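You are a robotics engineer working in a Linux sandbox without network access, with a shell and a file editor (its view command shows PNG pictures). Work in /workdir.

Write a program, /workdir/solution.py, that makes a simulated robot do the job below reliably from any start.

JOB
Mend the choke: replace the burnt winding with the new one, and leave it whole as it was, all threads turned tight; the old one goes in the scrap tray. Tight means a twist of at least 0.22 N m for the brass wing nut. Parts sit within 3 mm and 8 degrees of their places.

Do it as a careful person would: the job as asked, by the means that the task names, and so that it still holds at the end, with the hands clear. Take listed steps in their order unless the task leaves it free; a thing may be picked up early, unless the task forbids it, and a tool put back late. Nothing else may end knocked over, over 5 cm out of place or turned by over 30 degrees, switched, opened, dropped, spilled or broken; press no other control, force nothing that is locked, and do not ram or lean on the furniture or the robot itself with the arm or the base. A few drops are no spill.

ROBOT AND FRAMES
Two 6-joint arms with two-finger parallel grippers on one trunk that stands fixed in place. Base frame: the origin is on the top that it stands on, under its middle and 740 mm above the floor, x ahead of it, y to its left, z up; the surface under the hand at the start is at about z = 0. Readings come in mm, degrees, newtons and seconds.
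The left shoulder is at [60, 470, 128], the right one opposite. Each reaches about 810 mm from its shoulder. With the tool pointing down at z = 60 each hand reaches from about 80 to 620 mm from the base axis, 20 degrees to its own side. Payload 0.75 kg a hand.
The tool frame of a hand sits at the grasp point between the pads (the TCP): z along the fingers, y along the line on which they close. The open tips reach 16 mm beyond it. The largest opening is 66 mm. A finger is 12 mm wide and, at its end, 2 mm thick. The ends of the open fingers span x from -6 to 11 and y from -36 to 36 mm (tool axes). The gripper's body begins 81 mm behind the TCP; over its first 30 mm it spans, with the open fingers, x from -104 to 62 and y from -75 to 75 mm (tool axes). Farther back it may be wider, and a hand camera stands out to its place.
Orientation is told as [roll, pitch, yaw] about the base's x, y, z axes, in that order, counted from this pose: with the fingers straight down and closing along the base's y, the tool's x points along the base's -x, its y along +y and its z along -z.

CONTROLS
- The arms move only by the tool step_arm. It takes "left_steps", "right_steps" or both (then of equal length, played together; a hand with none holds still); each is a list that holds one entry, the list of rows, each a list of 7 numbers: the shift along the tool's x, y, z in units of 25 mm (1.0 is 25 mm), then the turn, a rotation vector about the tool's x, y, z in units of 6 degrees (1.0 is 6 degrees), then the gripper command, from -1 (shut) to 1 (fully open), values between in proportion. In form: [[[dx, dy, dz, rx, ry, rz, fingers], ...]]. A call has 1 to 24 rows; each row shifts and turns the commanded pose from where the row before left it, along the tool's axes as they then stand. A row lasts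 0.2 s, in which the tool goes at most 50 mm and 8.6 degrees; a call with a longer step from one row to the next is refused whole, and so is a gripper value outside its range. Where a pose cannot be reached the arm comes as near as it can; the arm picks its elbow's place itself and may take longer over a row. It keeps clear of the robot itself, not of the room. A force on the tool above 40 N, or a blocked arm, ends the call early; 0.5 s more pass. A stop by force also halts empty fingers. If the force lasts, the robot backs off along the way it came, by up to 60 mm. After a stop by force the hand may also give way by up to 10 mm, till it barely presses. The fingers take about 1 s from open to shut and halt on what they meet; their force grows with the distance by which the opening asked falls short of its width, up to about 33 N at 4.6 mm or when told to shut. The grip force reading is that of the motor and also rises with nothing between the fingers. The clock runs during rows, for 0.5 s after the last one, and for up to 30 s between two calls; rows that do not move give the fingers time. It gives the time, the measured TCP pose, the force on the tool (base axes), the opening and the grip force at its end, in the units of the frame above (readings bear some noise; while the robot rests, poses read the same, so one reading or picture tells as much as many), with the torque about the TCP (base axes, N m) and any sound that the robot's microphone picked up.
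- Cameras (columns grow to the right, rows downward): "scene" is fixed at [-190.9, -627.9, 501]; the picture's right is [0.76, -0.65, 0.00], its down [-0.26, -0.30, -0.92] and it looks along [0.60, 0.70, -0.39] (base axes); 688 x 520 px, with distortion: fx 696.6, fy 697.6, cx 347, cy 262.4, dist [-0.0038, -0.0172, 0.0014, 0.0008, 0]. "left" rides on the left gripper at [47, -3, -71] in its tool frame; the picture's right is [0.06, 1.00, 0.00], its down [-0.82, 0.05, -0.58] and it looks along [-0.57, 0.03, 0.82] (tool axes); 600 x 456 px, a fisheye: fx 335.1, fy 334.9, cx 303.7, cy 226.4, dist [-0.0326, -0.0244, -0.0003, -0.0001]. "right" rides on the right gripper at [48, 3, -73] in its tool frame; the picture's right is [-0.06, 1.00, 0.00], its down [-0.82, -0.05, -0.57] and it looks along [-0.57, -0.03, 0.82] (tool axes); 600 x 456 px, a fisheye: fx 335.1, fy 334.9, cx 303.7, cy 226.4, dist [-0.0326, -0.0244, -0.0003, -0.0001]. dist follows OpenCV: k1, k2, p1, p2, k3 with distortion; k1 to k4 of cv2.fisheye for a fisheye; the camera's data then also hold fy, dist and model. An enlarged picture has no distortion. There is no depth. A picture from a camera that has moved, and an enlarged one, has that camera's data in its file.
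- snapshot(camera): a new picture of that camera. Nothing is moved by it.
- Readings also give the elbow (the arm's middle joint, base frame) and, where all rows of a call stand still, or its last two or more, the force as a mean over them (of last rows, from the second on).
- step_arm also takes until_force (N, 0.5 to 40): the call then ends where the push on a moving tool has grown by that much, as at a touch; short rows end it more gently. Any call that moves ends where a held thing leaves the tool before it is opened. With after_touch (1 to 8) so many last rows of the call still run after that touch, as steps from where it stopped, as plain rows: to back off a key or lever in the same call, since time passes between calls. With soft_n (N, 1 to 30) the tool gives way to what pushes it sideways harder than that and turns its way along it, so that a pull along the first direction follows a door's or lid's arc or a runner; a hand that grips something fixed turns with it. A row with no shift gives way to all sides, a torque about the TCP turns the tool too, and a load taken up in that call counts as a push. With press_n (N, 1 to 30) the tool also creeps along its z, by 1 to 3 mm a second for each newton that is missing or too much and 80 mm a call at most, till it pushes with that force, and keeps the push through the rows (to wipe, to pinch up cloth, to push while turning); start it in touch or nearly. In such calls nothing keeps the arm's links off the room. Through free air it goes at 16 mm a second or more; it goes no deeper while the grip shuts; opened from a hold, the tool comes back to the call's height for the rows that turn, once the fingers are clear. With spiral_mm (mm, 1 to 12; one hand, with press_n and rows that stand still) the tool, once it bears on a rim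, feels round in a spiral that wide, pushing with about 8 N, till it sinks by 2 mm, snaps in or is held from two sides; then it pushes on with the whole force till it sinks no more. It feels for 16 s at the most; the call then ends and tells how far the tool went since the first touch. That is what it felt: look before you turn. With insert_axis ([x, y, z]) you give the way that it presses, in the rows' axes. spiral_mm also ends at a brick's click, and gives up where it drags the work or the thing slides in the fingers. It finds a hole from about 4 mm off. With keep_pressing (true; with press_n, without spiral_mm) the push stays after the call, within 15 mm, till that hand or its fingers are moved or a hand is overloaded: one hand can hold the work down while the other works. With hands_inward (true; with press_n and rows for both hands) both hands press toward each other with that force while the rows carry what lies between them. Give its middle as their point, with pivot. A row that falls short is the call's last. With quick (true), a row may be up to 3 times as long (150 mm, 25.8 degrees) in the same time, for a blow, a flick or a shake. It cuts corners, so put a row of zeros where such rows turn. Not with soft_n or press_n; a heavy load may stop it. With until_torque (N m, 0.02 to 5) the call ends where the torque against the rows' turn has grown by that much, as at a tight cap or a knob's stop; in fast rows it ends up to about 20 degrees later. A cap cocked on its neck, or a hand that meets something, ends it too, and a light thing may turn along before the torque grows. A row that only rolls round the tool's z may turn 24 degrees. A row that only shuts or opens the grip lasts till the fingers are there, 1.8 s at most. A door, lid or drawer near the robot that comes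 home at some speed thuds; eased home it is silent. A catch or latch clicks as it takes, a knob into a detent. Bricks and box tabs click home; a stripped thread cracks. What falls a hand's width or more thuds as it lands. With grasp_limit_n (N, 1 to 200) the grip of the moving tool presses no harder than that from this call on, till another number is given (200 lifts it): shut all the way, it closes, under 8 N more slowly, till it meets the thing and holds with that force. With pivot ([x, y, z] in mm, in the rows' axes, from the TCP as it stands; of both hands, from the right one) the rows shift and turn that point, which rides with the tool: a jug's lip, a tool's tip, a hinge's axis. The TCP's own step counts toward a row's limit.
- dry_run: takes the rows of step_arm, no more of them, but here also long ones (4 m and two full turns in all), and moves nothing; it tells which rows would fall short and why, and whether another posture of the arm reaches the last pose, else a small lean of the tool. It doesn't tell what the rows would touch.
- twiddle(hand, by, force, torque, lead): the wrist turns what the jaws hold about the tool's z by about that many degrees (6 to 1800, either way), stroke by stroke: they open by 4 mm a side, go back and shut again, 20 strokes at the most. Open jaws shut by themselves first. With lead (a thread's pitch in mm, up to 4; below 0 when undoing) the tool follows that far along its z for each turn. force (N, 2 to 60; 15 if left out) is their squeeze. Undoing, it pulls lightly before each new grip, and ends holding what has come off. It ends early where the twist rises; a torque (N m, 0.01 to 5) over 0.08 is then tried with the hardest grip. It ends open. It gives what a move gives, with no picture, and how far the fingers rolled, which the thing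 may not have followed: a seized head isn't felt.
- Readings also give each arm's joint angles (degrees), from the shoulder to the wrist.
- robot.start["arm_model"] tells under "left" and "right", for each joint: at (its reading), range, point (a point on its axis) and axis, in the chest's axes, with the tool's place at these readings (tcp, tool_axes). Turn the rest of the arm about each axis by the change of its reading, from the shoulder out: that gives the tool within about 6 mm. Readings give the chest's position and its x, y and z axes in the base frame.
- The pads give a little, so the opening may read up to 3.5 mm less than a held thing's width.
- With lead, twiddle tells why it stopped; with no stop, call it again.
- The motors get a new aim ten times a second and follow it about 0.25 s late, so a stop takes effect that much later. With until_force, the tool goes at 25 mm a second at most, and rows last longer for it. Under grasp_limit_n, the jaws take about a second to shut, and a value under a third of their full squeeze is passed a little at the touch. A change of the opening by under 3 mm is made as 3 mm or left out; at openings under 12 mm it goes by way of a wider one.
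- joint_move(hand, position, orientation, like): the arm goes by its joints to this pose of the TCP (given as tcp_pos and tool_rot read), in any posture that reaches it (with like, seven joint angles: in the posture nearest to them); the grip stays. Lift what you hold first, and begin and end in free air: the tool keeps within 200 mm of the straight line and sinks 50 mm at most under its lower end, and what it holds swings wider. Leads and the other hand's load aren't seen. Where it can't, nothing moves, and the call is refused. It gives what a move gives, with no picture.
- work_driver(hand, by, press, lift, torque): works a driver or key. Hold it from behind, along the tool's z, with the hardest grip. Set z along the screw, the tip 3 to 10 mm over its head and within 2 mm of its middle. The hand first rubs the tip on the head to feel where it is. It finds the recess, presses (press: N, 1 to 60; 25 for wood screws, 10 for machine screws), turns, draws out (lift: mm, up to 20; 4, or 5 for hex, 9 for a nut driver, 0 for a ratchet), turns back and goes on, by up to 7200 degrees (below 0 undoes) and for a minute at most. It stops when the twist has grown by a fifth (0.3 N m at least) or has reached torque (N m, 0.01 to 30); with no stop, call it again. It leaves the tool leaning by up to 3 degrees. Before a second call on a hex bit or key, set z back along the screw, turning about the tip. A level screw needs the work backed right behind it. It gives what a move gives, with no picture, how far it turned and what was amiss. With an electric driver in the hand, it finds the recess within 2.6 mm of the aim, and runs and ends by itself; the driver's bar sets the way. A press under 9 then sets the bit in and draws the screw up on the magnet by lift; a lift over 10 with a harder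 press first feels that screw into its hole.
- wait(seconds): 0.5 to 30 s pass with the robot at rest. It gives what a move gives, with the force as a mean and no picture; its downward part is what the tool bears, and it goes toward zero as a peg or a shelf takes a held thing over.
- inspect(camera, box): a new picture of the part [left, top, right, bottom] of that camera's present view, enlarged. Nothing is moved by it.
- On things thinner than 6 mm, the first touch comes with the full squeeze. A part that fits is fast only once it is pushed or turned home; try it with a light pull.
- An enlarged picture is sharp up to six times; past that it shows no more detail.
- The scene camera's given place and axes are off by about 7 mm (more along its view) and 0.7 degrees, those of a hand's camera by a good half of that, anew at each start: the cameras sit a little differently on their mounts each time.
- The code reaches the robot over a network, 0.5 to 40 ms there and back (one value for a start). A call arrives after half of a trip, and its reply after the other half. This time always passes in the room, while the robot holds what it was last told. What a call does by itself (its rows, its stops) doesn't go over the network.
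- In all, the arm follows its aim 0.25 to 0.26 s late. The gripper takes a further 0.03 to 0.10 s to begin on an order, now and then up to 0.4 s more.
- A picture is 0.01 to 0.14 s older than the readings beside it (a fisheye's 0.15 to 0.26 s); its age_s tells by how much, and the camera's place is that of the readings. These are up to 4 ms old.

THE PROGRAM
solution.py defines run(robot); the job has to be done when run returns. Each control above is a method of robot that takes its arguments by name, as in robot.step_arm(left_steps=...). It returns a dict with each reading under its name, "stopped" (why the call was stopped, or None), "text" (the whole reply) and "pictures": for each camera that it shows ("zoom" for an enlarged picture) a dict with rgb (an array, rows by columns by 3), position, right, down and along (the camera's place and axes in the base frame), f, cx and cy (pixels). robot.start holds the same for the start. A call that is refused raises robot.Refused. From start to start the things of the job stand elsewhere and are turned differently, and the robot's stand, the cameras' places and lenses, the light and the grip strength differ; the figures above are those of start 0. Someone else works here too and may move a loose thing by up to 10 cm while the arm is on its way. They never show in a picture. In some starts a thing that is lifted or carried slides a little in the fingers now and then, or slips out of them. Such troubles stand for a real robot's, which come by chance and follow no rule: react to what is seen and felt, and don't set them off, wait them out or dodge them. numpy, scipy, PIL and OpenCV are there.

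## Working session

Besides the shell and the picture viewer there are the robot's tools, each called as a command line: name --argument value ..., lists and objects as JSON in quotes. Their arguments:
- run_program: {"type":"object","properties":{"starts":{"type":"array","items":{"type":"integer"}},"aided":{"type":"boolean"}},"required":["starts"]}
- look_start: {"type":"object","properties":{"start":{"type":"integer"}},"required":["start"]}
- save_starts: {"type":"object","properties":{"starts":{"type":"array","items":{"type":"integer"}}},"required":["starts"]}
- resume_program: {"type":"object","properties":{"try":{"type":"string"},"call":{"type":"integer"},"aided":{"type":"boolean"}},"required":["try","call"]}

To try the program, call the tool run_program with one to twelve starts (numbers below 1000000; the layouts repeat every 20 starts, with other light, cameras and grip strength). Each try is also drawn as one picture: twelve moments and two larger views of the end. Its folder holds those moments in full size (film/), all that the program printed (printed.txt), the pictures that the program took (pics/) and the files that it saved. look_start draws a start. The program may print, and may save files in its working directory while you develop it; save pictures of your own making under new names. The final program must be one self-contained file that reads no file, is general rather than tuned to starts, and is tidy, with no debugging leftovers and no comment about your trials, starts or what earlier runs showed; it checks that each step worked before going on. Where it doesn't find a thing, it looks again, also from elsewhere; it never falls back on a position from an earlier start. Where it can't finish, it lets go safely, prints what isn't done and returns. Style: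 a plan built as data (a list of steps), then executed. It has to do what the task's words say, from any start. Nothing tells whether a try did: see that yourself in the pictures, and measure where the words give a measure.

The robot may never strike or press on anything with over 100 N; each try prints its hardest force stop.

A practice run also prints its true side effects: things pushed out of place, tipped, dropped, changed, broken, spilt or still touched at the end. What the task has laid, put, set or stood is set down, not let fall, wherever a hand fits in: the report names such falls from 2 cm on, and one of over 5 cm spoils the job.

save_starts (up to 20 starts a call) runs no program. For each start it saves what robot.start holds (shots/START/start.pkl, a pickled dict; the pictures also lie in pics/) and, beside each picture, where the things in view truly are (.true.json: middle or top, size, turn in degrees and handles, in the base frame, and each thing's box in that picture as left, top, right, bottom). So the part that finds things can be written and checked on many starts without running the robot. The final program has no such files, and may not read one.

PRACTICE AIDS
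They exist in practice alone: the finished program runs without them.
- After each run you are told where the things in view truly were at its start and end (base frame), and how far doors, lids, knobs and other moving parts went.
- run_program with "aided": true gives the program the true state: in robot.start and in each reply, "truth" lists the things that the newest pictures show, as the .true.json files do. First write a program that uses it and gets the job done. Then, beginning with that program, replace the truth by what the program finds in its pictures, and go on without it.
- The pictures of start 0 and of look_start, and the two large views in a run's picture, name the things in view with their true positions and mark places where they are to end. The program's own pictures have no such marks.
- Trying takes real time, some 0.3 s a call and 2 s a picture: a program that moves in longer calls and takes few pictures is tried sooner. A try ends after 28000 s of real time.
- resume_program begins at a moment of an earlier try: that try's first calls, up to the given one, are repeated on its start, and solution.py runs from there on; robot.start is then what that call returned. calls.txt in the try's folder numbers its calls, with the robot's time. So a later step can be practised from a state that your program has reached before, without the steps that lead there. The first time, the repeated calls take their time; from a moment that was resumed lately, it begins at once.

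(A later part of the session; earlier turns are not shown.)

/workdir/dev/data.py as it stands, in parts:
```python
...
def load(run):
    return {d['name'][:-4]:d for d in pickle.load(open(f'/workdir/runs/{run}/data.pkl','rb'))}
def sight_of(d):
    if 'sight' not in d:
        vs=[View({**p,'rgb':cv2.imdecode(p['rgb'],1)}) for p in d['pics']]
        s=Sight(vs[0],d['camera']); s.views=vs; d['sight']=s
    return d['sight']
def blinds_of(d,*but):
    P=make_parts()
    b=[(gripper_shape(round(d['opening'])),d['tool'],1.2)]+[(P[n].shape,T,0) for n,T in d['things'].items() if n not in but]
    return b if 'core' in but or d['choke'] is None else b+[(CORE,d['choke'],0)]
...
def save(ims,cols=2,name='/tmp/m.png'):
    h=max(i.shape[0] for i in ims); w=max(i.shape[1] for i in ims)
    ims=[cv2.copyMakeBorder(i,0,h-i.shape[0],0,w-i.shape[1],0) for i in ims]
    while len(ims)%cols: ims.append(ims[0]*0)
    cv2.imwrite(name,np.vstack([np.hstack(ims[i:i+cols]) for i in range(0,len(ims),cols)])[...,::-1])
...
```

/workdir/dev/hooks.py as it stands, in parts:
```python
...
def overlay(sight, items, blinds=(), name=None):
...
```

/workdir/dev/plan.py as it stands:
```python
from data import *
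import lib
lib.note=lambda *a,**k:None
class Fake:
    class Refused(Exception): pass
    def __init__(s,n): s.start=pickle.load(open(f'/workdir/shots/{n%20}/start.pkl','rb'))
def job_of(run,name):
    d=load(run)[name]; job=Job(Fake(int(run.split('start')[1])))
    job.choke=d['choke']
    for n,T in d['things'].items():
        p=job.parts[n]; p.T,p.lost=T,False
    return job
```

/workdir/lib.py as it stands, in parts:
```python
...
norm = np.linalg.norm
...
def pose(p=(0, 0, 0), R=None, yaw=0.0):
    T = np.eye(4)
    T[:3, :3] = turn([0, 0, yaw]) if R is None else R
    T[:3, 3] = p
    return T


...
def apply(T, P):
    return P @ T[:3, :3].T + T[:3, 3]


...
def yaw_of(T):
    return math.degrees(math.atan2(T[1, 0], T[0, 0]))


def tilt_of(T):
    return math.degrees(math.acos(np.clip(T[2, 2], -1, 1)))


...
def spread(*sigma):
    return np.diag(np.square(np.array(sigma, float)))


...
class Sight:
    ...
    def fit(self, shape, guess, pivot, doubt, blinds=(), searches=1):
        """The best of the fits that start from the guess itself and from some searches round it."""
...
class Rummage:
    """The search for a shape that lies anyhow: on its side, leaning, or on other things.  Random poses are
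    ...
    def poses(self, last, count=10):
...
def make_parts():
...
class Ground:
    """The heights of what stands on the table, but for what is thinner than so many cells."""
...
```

View /tmp/m.png

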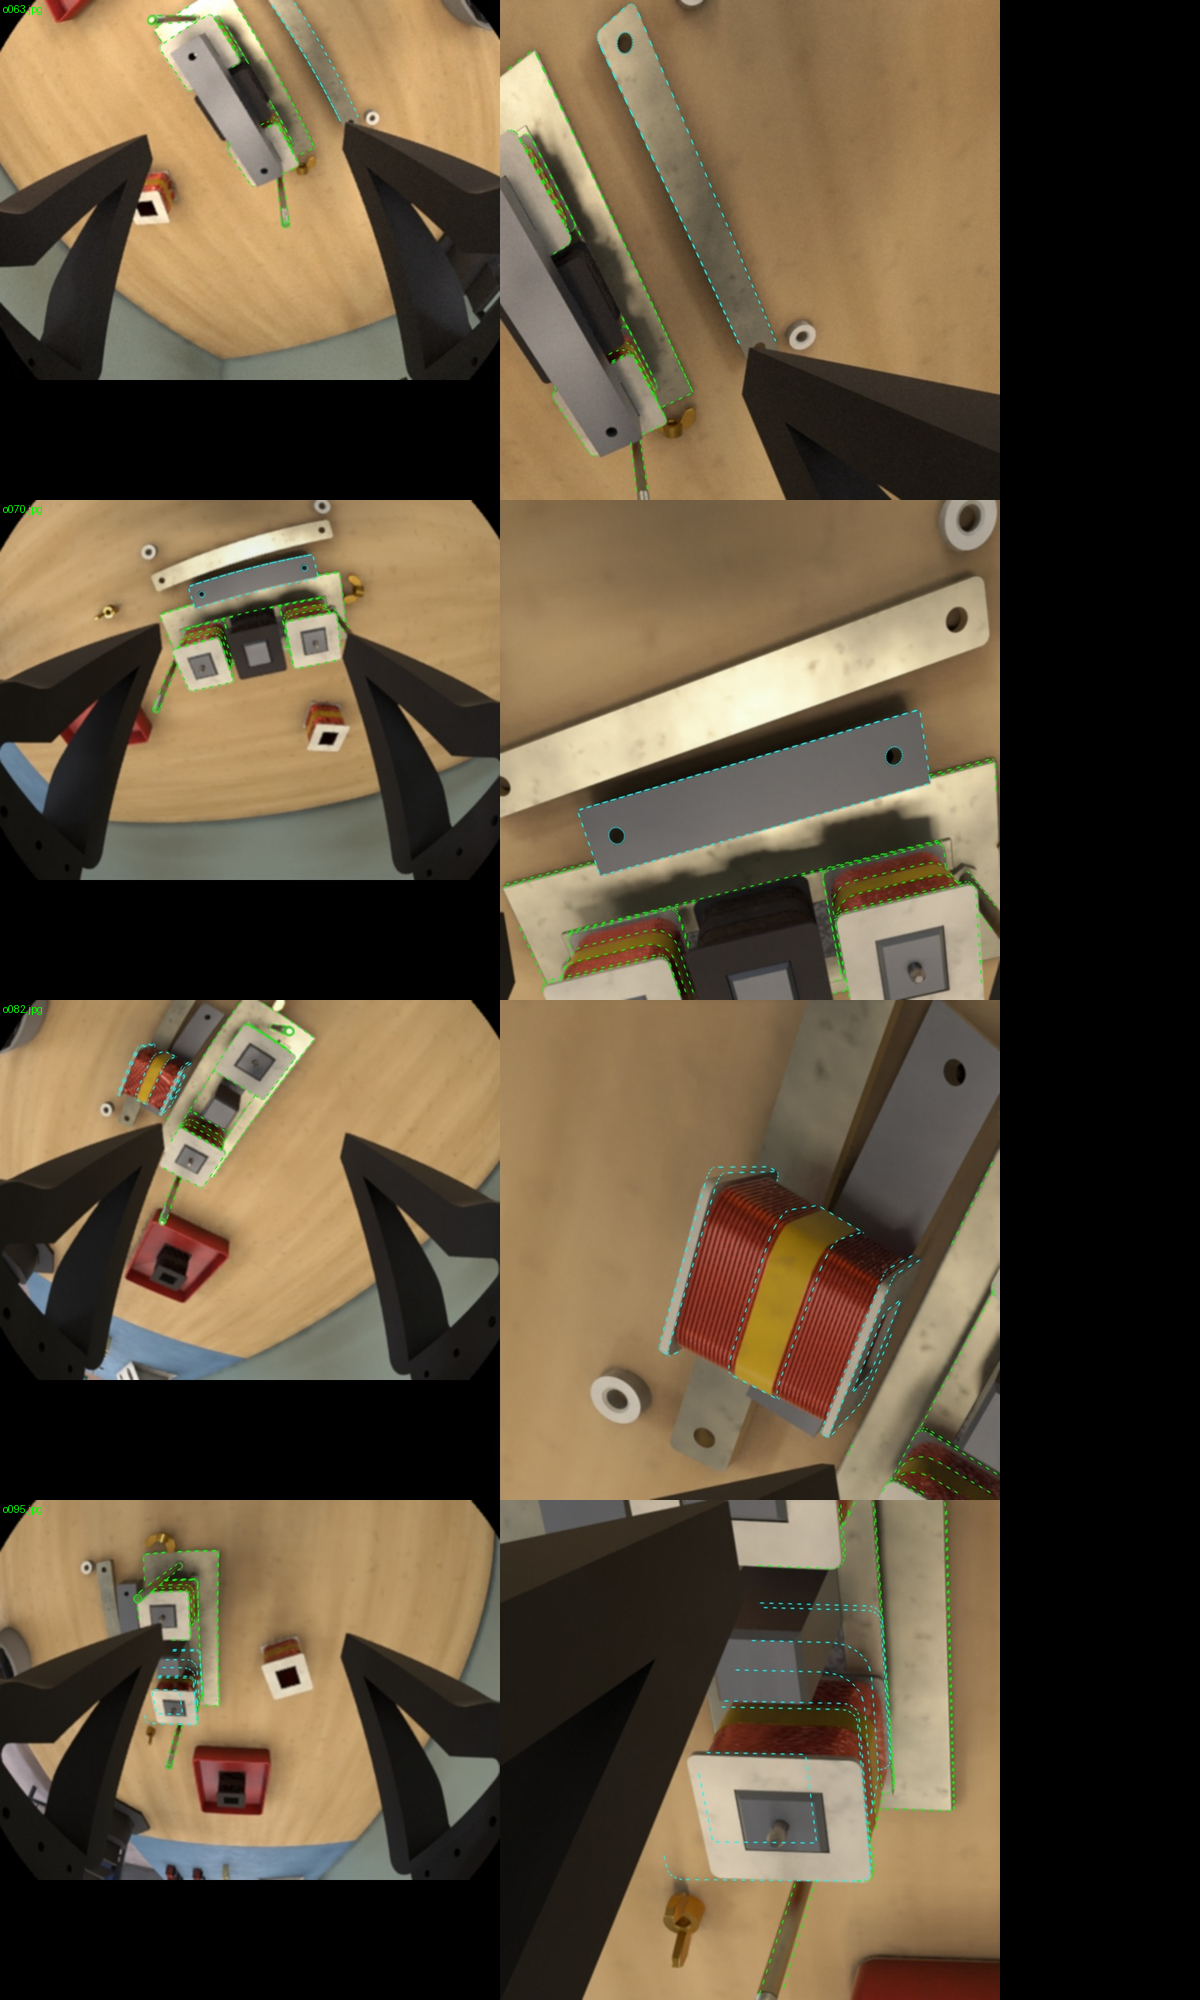

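```bash
cd /workdir && grep -l "left the tool" runs/*/log.txt; for f in $(grep -l "left the tool" runs/*/log.txt); do echo "=== $f"; grep -B7 -A1 -m1 "left the tool" $f | cut -c1-210; done
```

```text
runs/011_start32/log.txt
runs/012_start32/log.txt
runs/016_start41/log.txt
runs/016_start50/log.txt
runs/020_start52/log.txt
=== runs/011_start32/log.txt
move left nut left [280. 120.   0.] 82.42
   drive l t=121 mv [-0.1  0.2 11.7] miss [-2.38  0.74 -4.15  0.45  0.61 -0.1 ] dq [ 0.08  0.12  0.6   0.2   0.01 -0.02] bias [-0.06  0.76  0.04 -0.06  0.1  -0.04] band [0.13 1.23 0.29 0.11 0.16 0.13] F [-11.8,
   drive l t=122 mv [ 2.4 -0.7  4.1] miss [-2.4   0.77 -4.15  0.54  0.65 -0.11] dq [ 0.09  0.21  0.46  0.18  0.17 -0.01] bias [-0.06  0.76  0.04 -0.06  0.1  -0.04] band [0.13 1.23 0.29 0.11 0.16 0.13] F [-11.1,
   drive l t=124 mv [ 2.4 -0.8  4.1] miss [-2.13  0.82 -4.15  0.53  0.64 -0.06] dq [0.06 0.22 0.44 0.18 0.15 0.02] bias [-0.06  0.76  0.04 -0.06  0.1  -0.04] band [0.13 1.23 0.29 0.11 0.16 0.13] F [-3.5, 3.2, -
   drive l t=125 mv [ 2.1 -0.8  4.2] miss [-2.1   0.79 -4.13  0.57  0.56 -0.02] dq [0.09 0.21 0.44 0.09 0.14 0.09] bias [-0.06  0.76  0.04 -0.06  0.1  -0.04] band [0.13 1.23 0.29 0.11 0.16 0.13] F [-8.0, 9.8, -
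  locate 0.72 460.58 [-4.64  2.33 -0.28 -0.05 -0.09  1.42]
  see left nut 0.73 151.56 [-0.11 -0.13  9.66  1.5  -0.52 -0.97] o011.jpg err [-1.3  0.4  1.2] ttilt 0 at [353.5  45.7 118.5] yaw 82.1 tilt 0.4 held [-1.25 -0.11  9.82  0.32 -1.44 -0.93]
  !! 73 step_arm stopped in row 12 (left hand): the held thing left the tool; the commanded pose is now the measured one | t: 129.5 left joints allow a turn about the tool's z of: [220.0, -120.0] stopped in row
   drive l t=130 mv [-78.1  68.1 -71.8] miss [ 7.88 -7.07 15.25 -0.53 -0.07 -0.44] dq [-0.44  0.43 -3.79  0.16  2.95 -0.72] bias [-0.06  0.76  0.04 -0.06  0.1  -0.04] band [0.13 1.23 0.29 0.11 0.16 0.13] F [-1.
=== runs/012_start32/log.txt
   drive r t=419 mv [ 0.4 -0.3  1.7] miss [ 0.09  0.05  2.25  0.08 -0.08 -0.01] dq [ 0.   -0.09 -0.27 -0.01  0.25  0.02] bias [ 0.08  1.    0.    0.   -0.04 -0.17] band [0.11 1.04 0.36 0.09 0.2  0.12] F [-7.8, 
   drive r t=421 mv [-0.1 -0.  -2.2] miss [ 0.15 -0.45 -2.38 -0.04 -0.03 -0.04] dq [-0.02 -0.06  0.57 -0.05 -0.49  0.  ] bias [ 0.08  0.94 -0.04  0.    0.03 -0.17] band [0.11 1.03 0.34 0.09 0.18 0.12] F [-0.3, 
   drive r t=422 mv [-0.2  0.5  2.4] miss [-0.24 -0.78 -1.18 -0.18  0.07 -0.02] dq [-0.01 -0.03  0.29 -0.05 -0.07  0.01] bias [ 0.08  0.92 -0.08  0.02  0.03 -0.16] band [0.11 1.03 0.35 0.09 0.18 0.12] F [-7.5, 
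   drive r t=423 mv [0.2 0.8 1.2] miss [ 0.73  0.58  1.62  0.17 -0.27  0.03] dq [ 0.02 -0.04 -0.25 -0.12 -0.01 -0.01] bias [ 0.07  0.91 -0.04  0.06  0.05 -0.17] band [0.11 1.03 0.35 0.1  0.18 0.12] F [3.0, 5.1,
   drive r t=425 mv [-0.7 -0.6 -1.6] miss [-0.4  -0.47 -1.46 -0.25  0.13  0.04] dq [ 0.02  0.12  0.07 -0.04  0.1  -0.01] bias [ 0.07  0.85 -0.06  0.06  0.05 -0.17] band [0.11 1.02 0.34 0.1  0.18 0.12] F [-2.8, 
   drive r t=426 mv [0.4 0.5 1.5] miss [ 0.82  1.08  0.63  0.21 -0.19  0.03] dq [ 0.01  0.11 -0.31 -0.03 -0.08 -0.02] bias [ 0.07  0.82 -0.01  0.07  0.1  -0.17] band [0.11 1.02 0.32 0.1  0.16 0.12] F [6.7, 8.5,
  shut 19.50
  !! 260 step_arm stopped in row 6 (right hand): the held thing left the tool; the commanded pose is now the measured one | t: 429.4 right joints allow a turn about the tool's z of: [210.0, -140.0] stopped in r
   drive r t=429 mv [ 0.2 -0.1 35.5] miss [-0.13  0.18 -4.75  0.36 -0.33 -0.13] dq [ 0.04 -0.76  2.29 -0.06 -2.01  0.11] bias [ 0.07  0.82 -0.01  0.07  0.1  -0.17] band [0.11 1.02 0.32 0.1  0.16 0.12] F [0.5, 1
=== runs/016_start41/log.txt
   drive l t=447 mv [ 115.5 -270.6 -107.1] miss [ 0.23  0.57 -0.82  0.37  0.16  0.05] dq [-0.02  0.26 -0.29 -0.09  0.42  0.04] bias [ 0.    0.86  0.06 -0.16  0.04 -0.04] band [0.18 1.16 0.37 0.15 0.16 0.15] F [
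  locate 0.78 188.58 [ 0.31 -0.25  1.81  0.39 -0.07 -0.03]
  see bar 0.89 206.97 [-0.13 -0.09  0.1   0.08  0.16 -0.15] o050.jpg err [-0.1  0.1 -0.4] ttilt 0 at [368.6  61.7  96.1] yaw -91.8 tilt 0.2
   drive l t=450 mv [ -0.1  -0.8 -14.8] miss [ 0.22 -0.41 -1.59  0.26  0.02 -0.06] dq [ 0.06  0.32 -0.25 -0.14  0.14  0.02] bias [-0.02  0.68  0.13 -0.09 -0.   -0.04] band [0.17 1.16 0.37 0.15 0.16 0.15] F [-1.
  locate 0.78 167.57 [-0.23 -0.44 -0.35  0.05  0.02 -0.07]
  see bar 0.89 209.38 [ 0.01 -0.03 -0.19  0.05 -0.13  0.01] o051.jpg err [-0.1  0.1 -0.6] ttilt 0 at [368.6  61.6  95.9] yaw -91.8 tilt 0.1
  shut 19.40
  !! 283 step_arm stopped in row 7 (left hand): the held thing left the tool; the commanded pose is now the measured one | t: 453.6 left joints allow a turn about the tool's z of: [130.0, -210.0] stopped in row
   drive l t=454 mv [ 0.1  0.2 36.1] miss [ 0.73 -0.09 -4.98 -0.29 -0.47  0.1 ] dq [ 0.02 -0.3   1.46 -0.2  -1.68  0.13] bias [-0.02  0.68  0.13 -0.09 -0.   -0.04] band [0.17 1.16 0.37 0.15 0.16 0.15] F [1.7, -
=== runs/016_start50/log.txt
   drive l t=768 mv [-0.5  0.5 -3.5] miss [-0.23 -0.15 -2.41  0.26  0.04 -0.04] dq [ 0.14  0.43 -0.01 -0.19 -0.2   0.23] bias [-0.03  0.87  0.24 -0.02 -0.35 -0.33] band [0.14 1.04 0.28 0.13 0.1  0.19] F [3.0, -
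   drive l t=769 mv [0.2 0.2 2.4] miss [-0.33 -0.95 -0.28 -0.01 -0.08 -0.12] dq [ 0.19  0.07 -0.03 -0.06 -0.1   0.12] bias [-0.08  0.85  0.23 -0.01 -0.33 -0.33] band [0.15 1.05 0.29 0.13 0.11 0.19] F [0.2, -0.1
   drive l t=770 mv [0.3 0.9 0.3] miss [-0.1  -0.06  1.11 -0.06  0.02 -0.13] dq [-0.01 -0.17 -0.04  0.06  0.18 -0.18] bias [-0.09  0.9   0.24 -0.01 -0.37 -0.31] band [0.15 1.03 0.28 0.13 0.1  0.19] F [-3.2, 3.6
  shut 19.60
   drive l t=774 mv [ 0.1 -0.  13.9] miss [ 0.86  0.82  1.11 -0.27 -0.27 -0.08] dq [-0.2  -0.35  0.21 -0.02 -0.24 -0.27] bias [-0.09  0.9   0.24 -0.01 -0.37 -0.31] band [0.15 1.03 0.28 0.13 0.1  0.19] F [-0.6, 
  locate 0.72 16.32 [-0.6  -0.78  1.39 -0.1  -0.02 -0.18]
  see bar 0.84 206.42 [-0.36 -0.05 -0.14 -0.14  0.08 -0.02] o086.jpg err [0.2 0.6 0.2] ttilt 0 at [265.  239.6  15.7] yaw 6.4 tilt 0.3 held [-0.23  0.01  1.04 -0.14  0.06 -0.2 ]
  !! 512 step_arm stopped in row 19 (left hand): the held thing left the tool; the commanded pose is now the measured one | t: 779.0 left joints allow a turn about the tool's z of: [160.0, -180.0] stopped in ro
   drive l t=779 mv [  37.9 -215.3  116.1] miss [-6.85 40.33 10.94 -0.3  -0.89 16.72] dq [ -1.68 -10.36  15.43  -0.12  -5.68  15.09] bias [-0.09  0.9   0.24 -0.01 -0.37 -0.31] band [0.15 1.03 0.28 0.13 0.1  0.1
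=== runs/020_start52/log.txt
   drive r t=527 mv [-1.7  0.1  1.3] miss [-0.1   0.39 -2.79 -0.11  0.18 -0.  ] dq [ 0.    0.31 -0.03  0.08 -0.09 -0.  ] bias [ 0.09  0.63  0.18  0.2  -0.16  0.05] band [0.14 1.03 0.36 0.11 0.19 0.15] F [-3.2, 
   drive r t=529 mv [ 0.1 -0.4  2.8] miss [-0.36 -0.29 -2.5  -0.31  0.2   0.01] dq [ 0.02  0.28 -0.03 -0.02  0.12  0.01] bias [ 0.08  0.57  0.21  0.21 -0.16  0.05] band [0.14 1.04 0.36 0.11 0.19 0.15] F [-4.4, 
   drive r t=530 mv [0.4 0.3 2.5] miss [ 0.52  0.62 -1.96 -0.01 -0.02 -0.  ] dq [ 0.    0.26 -0.09 -0.02 -0.17  0.  ] bias [ 0.08  0.49  0.22  0.21 -0.13  0.05] band [0.14 1.07 0.36 0.11 0.18 0.15] F [6.9, 8.7,
  shut 23.70
   drive r t=533 mv [ 0.1  0.  13.2] miss [-0.1  -0.9   1.15  0.08 -0.2   0.  ] dq [-0.01 -0.43  0.55 -0.11 -0.3  -0.01] bias [ 0.08  0.49  0.22  0.21 -0.13  0.05] band [0.14 1.07 0.36 0.11 0.18 0.15] F [-1.7, 
  locate 0.77 115.47 [-0.08 -0.13 -0.33  0.06 -0.02  0.07]
  see yoke 0.90 194.27 [-0.33 -0.07  0.62 -0.07 -0.02 -0.03] o057.jpg err [-0.8  0.7 -0.2] ttilt 0 at [352.5 -40.3  87.8] yaw -91.7 tilt 0.3 held [ 0.39 -0.03 -1.27 -0.03 -0.01 -0.02]
  !! 351 step_arm stopped in row 6 (right hand): the held thing left the tool; the commanded pose is now the measured one | t: 536.1 right joints allow a turn about the tool's z of: [210.0, -140.0] heard: thud 
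   drive r t=536 mv [110.3 -75.9 -40.5] miss [-101.77   69.26   95.69    0.39   -0.5     0.59] dq [12.82 -6.02 -7.31 -0.21 12.32 12.61] bias [ 0.08  0.49  0.22  0.21 -0.13  0.05] band [0.14 1.07 0.36 0.11 0.18 
```

```bash
cd /workdir && python3 - <<'E'
import pickle
for r in ('021_start53','021_start60'):
    C=pickle.load(open(f'runs/{r}/calls.pkl','rb'))
    last=None
    out=[]
    for i,(k,kw,rep) in enumerate(C):
        t=rep.get('truth'); s=(k if k!='step_arm' else 's', None if t is None else len(t))
        if k=='snapshot': out.append('%d:%s'%(i,s[1]))
    print(r,' '.join(out))
E
```

```text
021_start53 0:13 2:13 4:13 7:13 9:13 11:13 16:13 18:13 20:13 23:13 26:13 35:13 41:13 47:13 53:13 58:13 64:13 70:13 76:13 82:13 87:13 93:13 99:13 106:13 112:13 120:13 122:13 125:13 128:13 132:13 135:13 139:13 147:0 149:0 151:0 153:0 156:0 158:0 160:0 163:0 165:0 167:0 170:0 172:0 174:0 177:0 179:0 182:0 186:0 189:0 191:0 193:0 195:0 197:0 200:0 203:0 206:0 209:0 215:0 221:0 228:0 235:0 240:0 245:0 250:0 256:0 261:0 267:0 273:0 280:0 285:0 291:0 294:0 301:0 306:0 309:0 316:0 319:0 327:0 332:0 336:0 340:0 348:0 350:0 353:0 356:0 360:0 363:0 367:0 371:0 378:0 381:0 384:0 387:0 398:0 401:0 405:0 417:0 420:0 423:0 432:0 435:0 438:0 441:0 444:0 453:0 456:0 459:0 462:0 467:0 474:0 477:0 481:0 485:0 494:0 497:0 500:0 508:0 512:0 516:0 524:0 526:0 529:0 532:0 535:0 537:0 539:0 541:0 543:0 545:0 547:0 550:0 555:0 559:0 562:0 565:0 569:0 572:0 576:0 579:0 583:0 586:0 589:0 593:0 596:0 599:0 602:0 606:0 608:0 610:0 613:0 619:0 622:0 628:0 631:0 639:0 644:0 647:0 651:0 660:0 662:0 665:0 668:0 671:0 673:0 676:0 678:0 681:0 684:0 687:0 689:0 694:0 696:0 700:0 704:0 708:0 711:0 715:0 717:0 721:0 723:0 725:0 727:0
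021_start60 0:13 2:13 4:13 5:13 8:13 11:13 13:13 16:13 20:13 22:13 24:13 27:13 30:13 37:13 44:13 50:13 55:13 61:13 67:13 73:13 79:13 85:13 91:13 97:13 103:13 109:13 114:13 122:13 126:13 129:13 132:13 136:13 140:13 148:13 156:13 160:13 163:13 165:13 168:13 171:13 181:13 191:13 195:13 198:13 201:13 205:13 208:13 217:13 220:13 227:13 233:13 236:13 242:12 248:13 253:13 259:12 264:12 270:12 275:12 281:12 286:12 292:12 298:12 303:12 309:12 314:13 317:12 325:12 330:12 333:12 338:12 341:12 348:12 353:13 356:13 361:13 371:13 373:13 376:13 381:13 385:13 388:13 390:13 392:13 394:13 396:13 398:13 401:13 406:13 417:13 427:13 429:13 432:13 435:13 438:13 440:13 442:13 444:13 446:13 448:13 450:13 454:13 457:13 462:13 466:13 473:13 478:13 481:13 489:13 498:13 502:13 506:13 509:13 513:13 517:13 521:13 530:13 533:13 542:13 544:13 548:13 551:13 563:13 575:0 577:0 580:0 583:0 588:0 591:0 596:0 599:0 603:0 606:0 608:0 611:0 615:0 618:0 622:0 625:0 628:0 630:0 634:0 637:0
```

```bash
cd /workdir
cat > dev/t8.py <<'E'
from plan import *
import time
def looks(run): return pickle.load(open(f'/workdir/runs/{run}/looks.pkl','rb'))
def diff(shape,A,B):
    return norm(apply(A,shape.middle)-apply(B,shape.middle)), np.degrees(np.arccos(abs(A[:3,:3].T@B[:3,:3]).diagonal().min().clip(0,1)))
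P=make_parts()
if __name__=='__main__':
  L=looks(sys.argv[1]); ims=[]
  for i in map(int,sys.argv[2:]):
    d=L[i]; s=sight_of(d); pn=d['part']; sh=P[pn].shape; bl=blinds_of(d,pn)
    g=Ground([(a,b) for a,b,_ in bl[1:]],5); t=time.time()
    F=Rummage(s,sh,g,bl).poses(d['last'])
    fits=[s.fit(sh,T,pose(apply(T,sh.middle)),spread(3,3,3,3,3,3),bl,0) for T in F]
    print(i,pn,'%.1fs'%(time.time()-t),d['tr'] and d['tr'][0].round())
    for f in fits[:6]: print('    %.2f %3.0f'%(f.score,f.amount),apply(f.T,sh.middle).round(),'yaw %.0f tilt %.0f'%(yaw_of(f.T),tilt_of(f.T)))
    ims.append(overlay(s,[(sh,f.T) for f in fits[:2]],bl)[:456])
  save(ims,3)
E
cd dev && python3 t8.py 021_start60 9 10 11 12 13 14 15 16 17
```

```text
9 bar 5.9s [220.  -2.   5.]
    0.43  19 [233. -26.  96.] yaw 116 tilt 85
    0.86   7 [ 654. -109.   46.] yaw -1 tilt 32
    0.56  28 [231.   6.  84.] yaw -80 tilt 85
    0.65   5 [ 648. -114.   50.] yaw 4 tilt 32
    0.65  48 [228.  12.  62.] yaw -82 tilt 85
    0.67  47 [233. -29.  93.] yaw -118 tilt 85
10 bar 5.8s [220.  -2.   5.]
    0.72  32 [239.  30.  82.] yaw -71 tilt 78
    0.81  70 [221.  -1.   6.] yaw 94 tilt 176
    0.71  49 [240. -17.  76.] yaw -72 tilt 78
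    0.63  47 [243.   7.  90.] yaw -74 tilt 78
    0.66  65 [242. -40.  77.] yaw -106 tilt 78
    0.50  39 [233.   5.  43.] yaw -82 tilt 80
11 bar 5.5s [220.  -2.   5.]
    0.69  13 [242. -35.  86.] yaw -107 tilt 78
    0.70  40 [239.  -5.  79.] yaw -102 tilt 79
    0.56  16 [246. -20. 107.] yaw -108 tilt 77
    0.56  26 [240.  37.  90.] yaw 135 tilt 101
    0.72  31 [240.  17.  86.] yaw 69 tilt 79
    0.68  47 [235. -12.  54.] yaw -94 tilt 78
12 yoke 5.8s [251.   4.  13.]
    0.67  53 [248.   5.  15.] yaw -90 tilt 92
    0.86  55 [249.   4.  15.] yaw -89 tilt 1
    0.59  37 [246.  24.  54.] yaw -101 tilt 97
    0.62  54 [247.  25.  59.] yaw -93 tilt 59
    0.74  57 [248.   3.  34.] yaw -88 tilt 21
    0.58  39 [245.  26.  75.] yaw -94 tilt 92
13 yoke 6.0s [251.   4.  13.]
    0.92  55 [249.   4.  16.] yaw -88 tilt 11
    0.91  55 [249.   4.  15.] yaw -91 tilt 13
    0.64  44 [243.  -0.  40.] yaw -81 tilt 31
    0.83  54 [247.   5.  23.] yaw -93 tilt 99
    0.64  55 [241.  20.  61.] yaw -101 tilt 53
    0.52  40 [243.  -8.  53.] yaw -80 tilt 45
14 yoke 6.0s [251.   4.  13.]
    0.58  26 [252.  54.  60.] yaw 6 tilt 83
    0.79  37 [248.   4.  15.] yaw -90 tilt 86
    0.93  54 [248.   4.  10.] yaw -89 tilt 3
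    0.48  26 [263.  42.  71.] yaw 109 tilt 92
    0.59  35 [251.  27.  54.] yaw -82 tilt 86
    0.52  41 [253.  26.  58.] yaw -78 tilt 60
15 new winding 6.2s [237. -14.  45.]
    0.64  46 [234. -13.  54.] yaw -89 tilt 79
    0.54  50 [235.  -5.  52.] yaw -86 tilt 83
    0.59  46 [236. -15.  64.] yaw -89 tilt 81
    0.55  51 [236.  -4.  57.] yaw -83 tilt 82
    0.56  66 [242. -15.  56.] yaw -88 tilt 63
    0.58  48 [251. -17.  44.] yaw -88 tilt 87
16 new winding 5.9s [237. -14.  45.]
    0.58  44 [233. -12.  54.] yaw -82 tilt 72
    0.52  50 [237.  -8.  58.] yaw -80 tilt 78
    0.58  46 [238.  -7.  65.] yaw -84 tilt 75
    0.51  53 [237.  -9.  58.] yaw -96 tilt 78
    0.60  47 [235. -11.  53.] yaw -88 tilt 75
    0.53  52 [237. -10.  54.] yaw -102 tilt 80
17 new winding 5.9s [237. -14.  45.]
    0.54  49 [243.  -3.  45.] yaw -109 tilt 111
    0.76  64 [237. -14.  46.] yaw 92 tilt 90
    0.60  65 [241. -19.  52.] yaw 97 tilt 78
    0.56  45 [238. -15.  61.] yaw 89 tilt 69
    0.70  43 [243. -14.  49.] yaw 91 tilt 68
    0.51  67 [231.  -6.  87.] yaw -91 tilt 100
```

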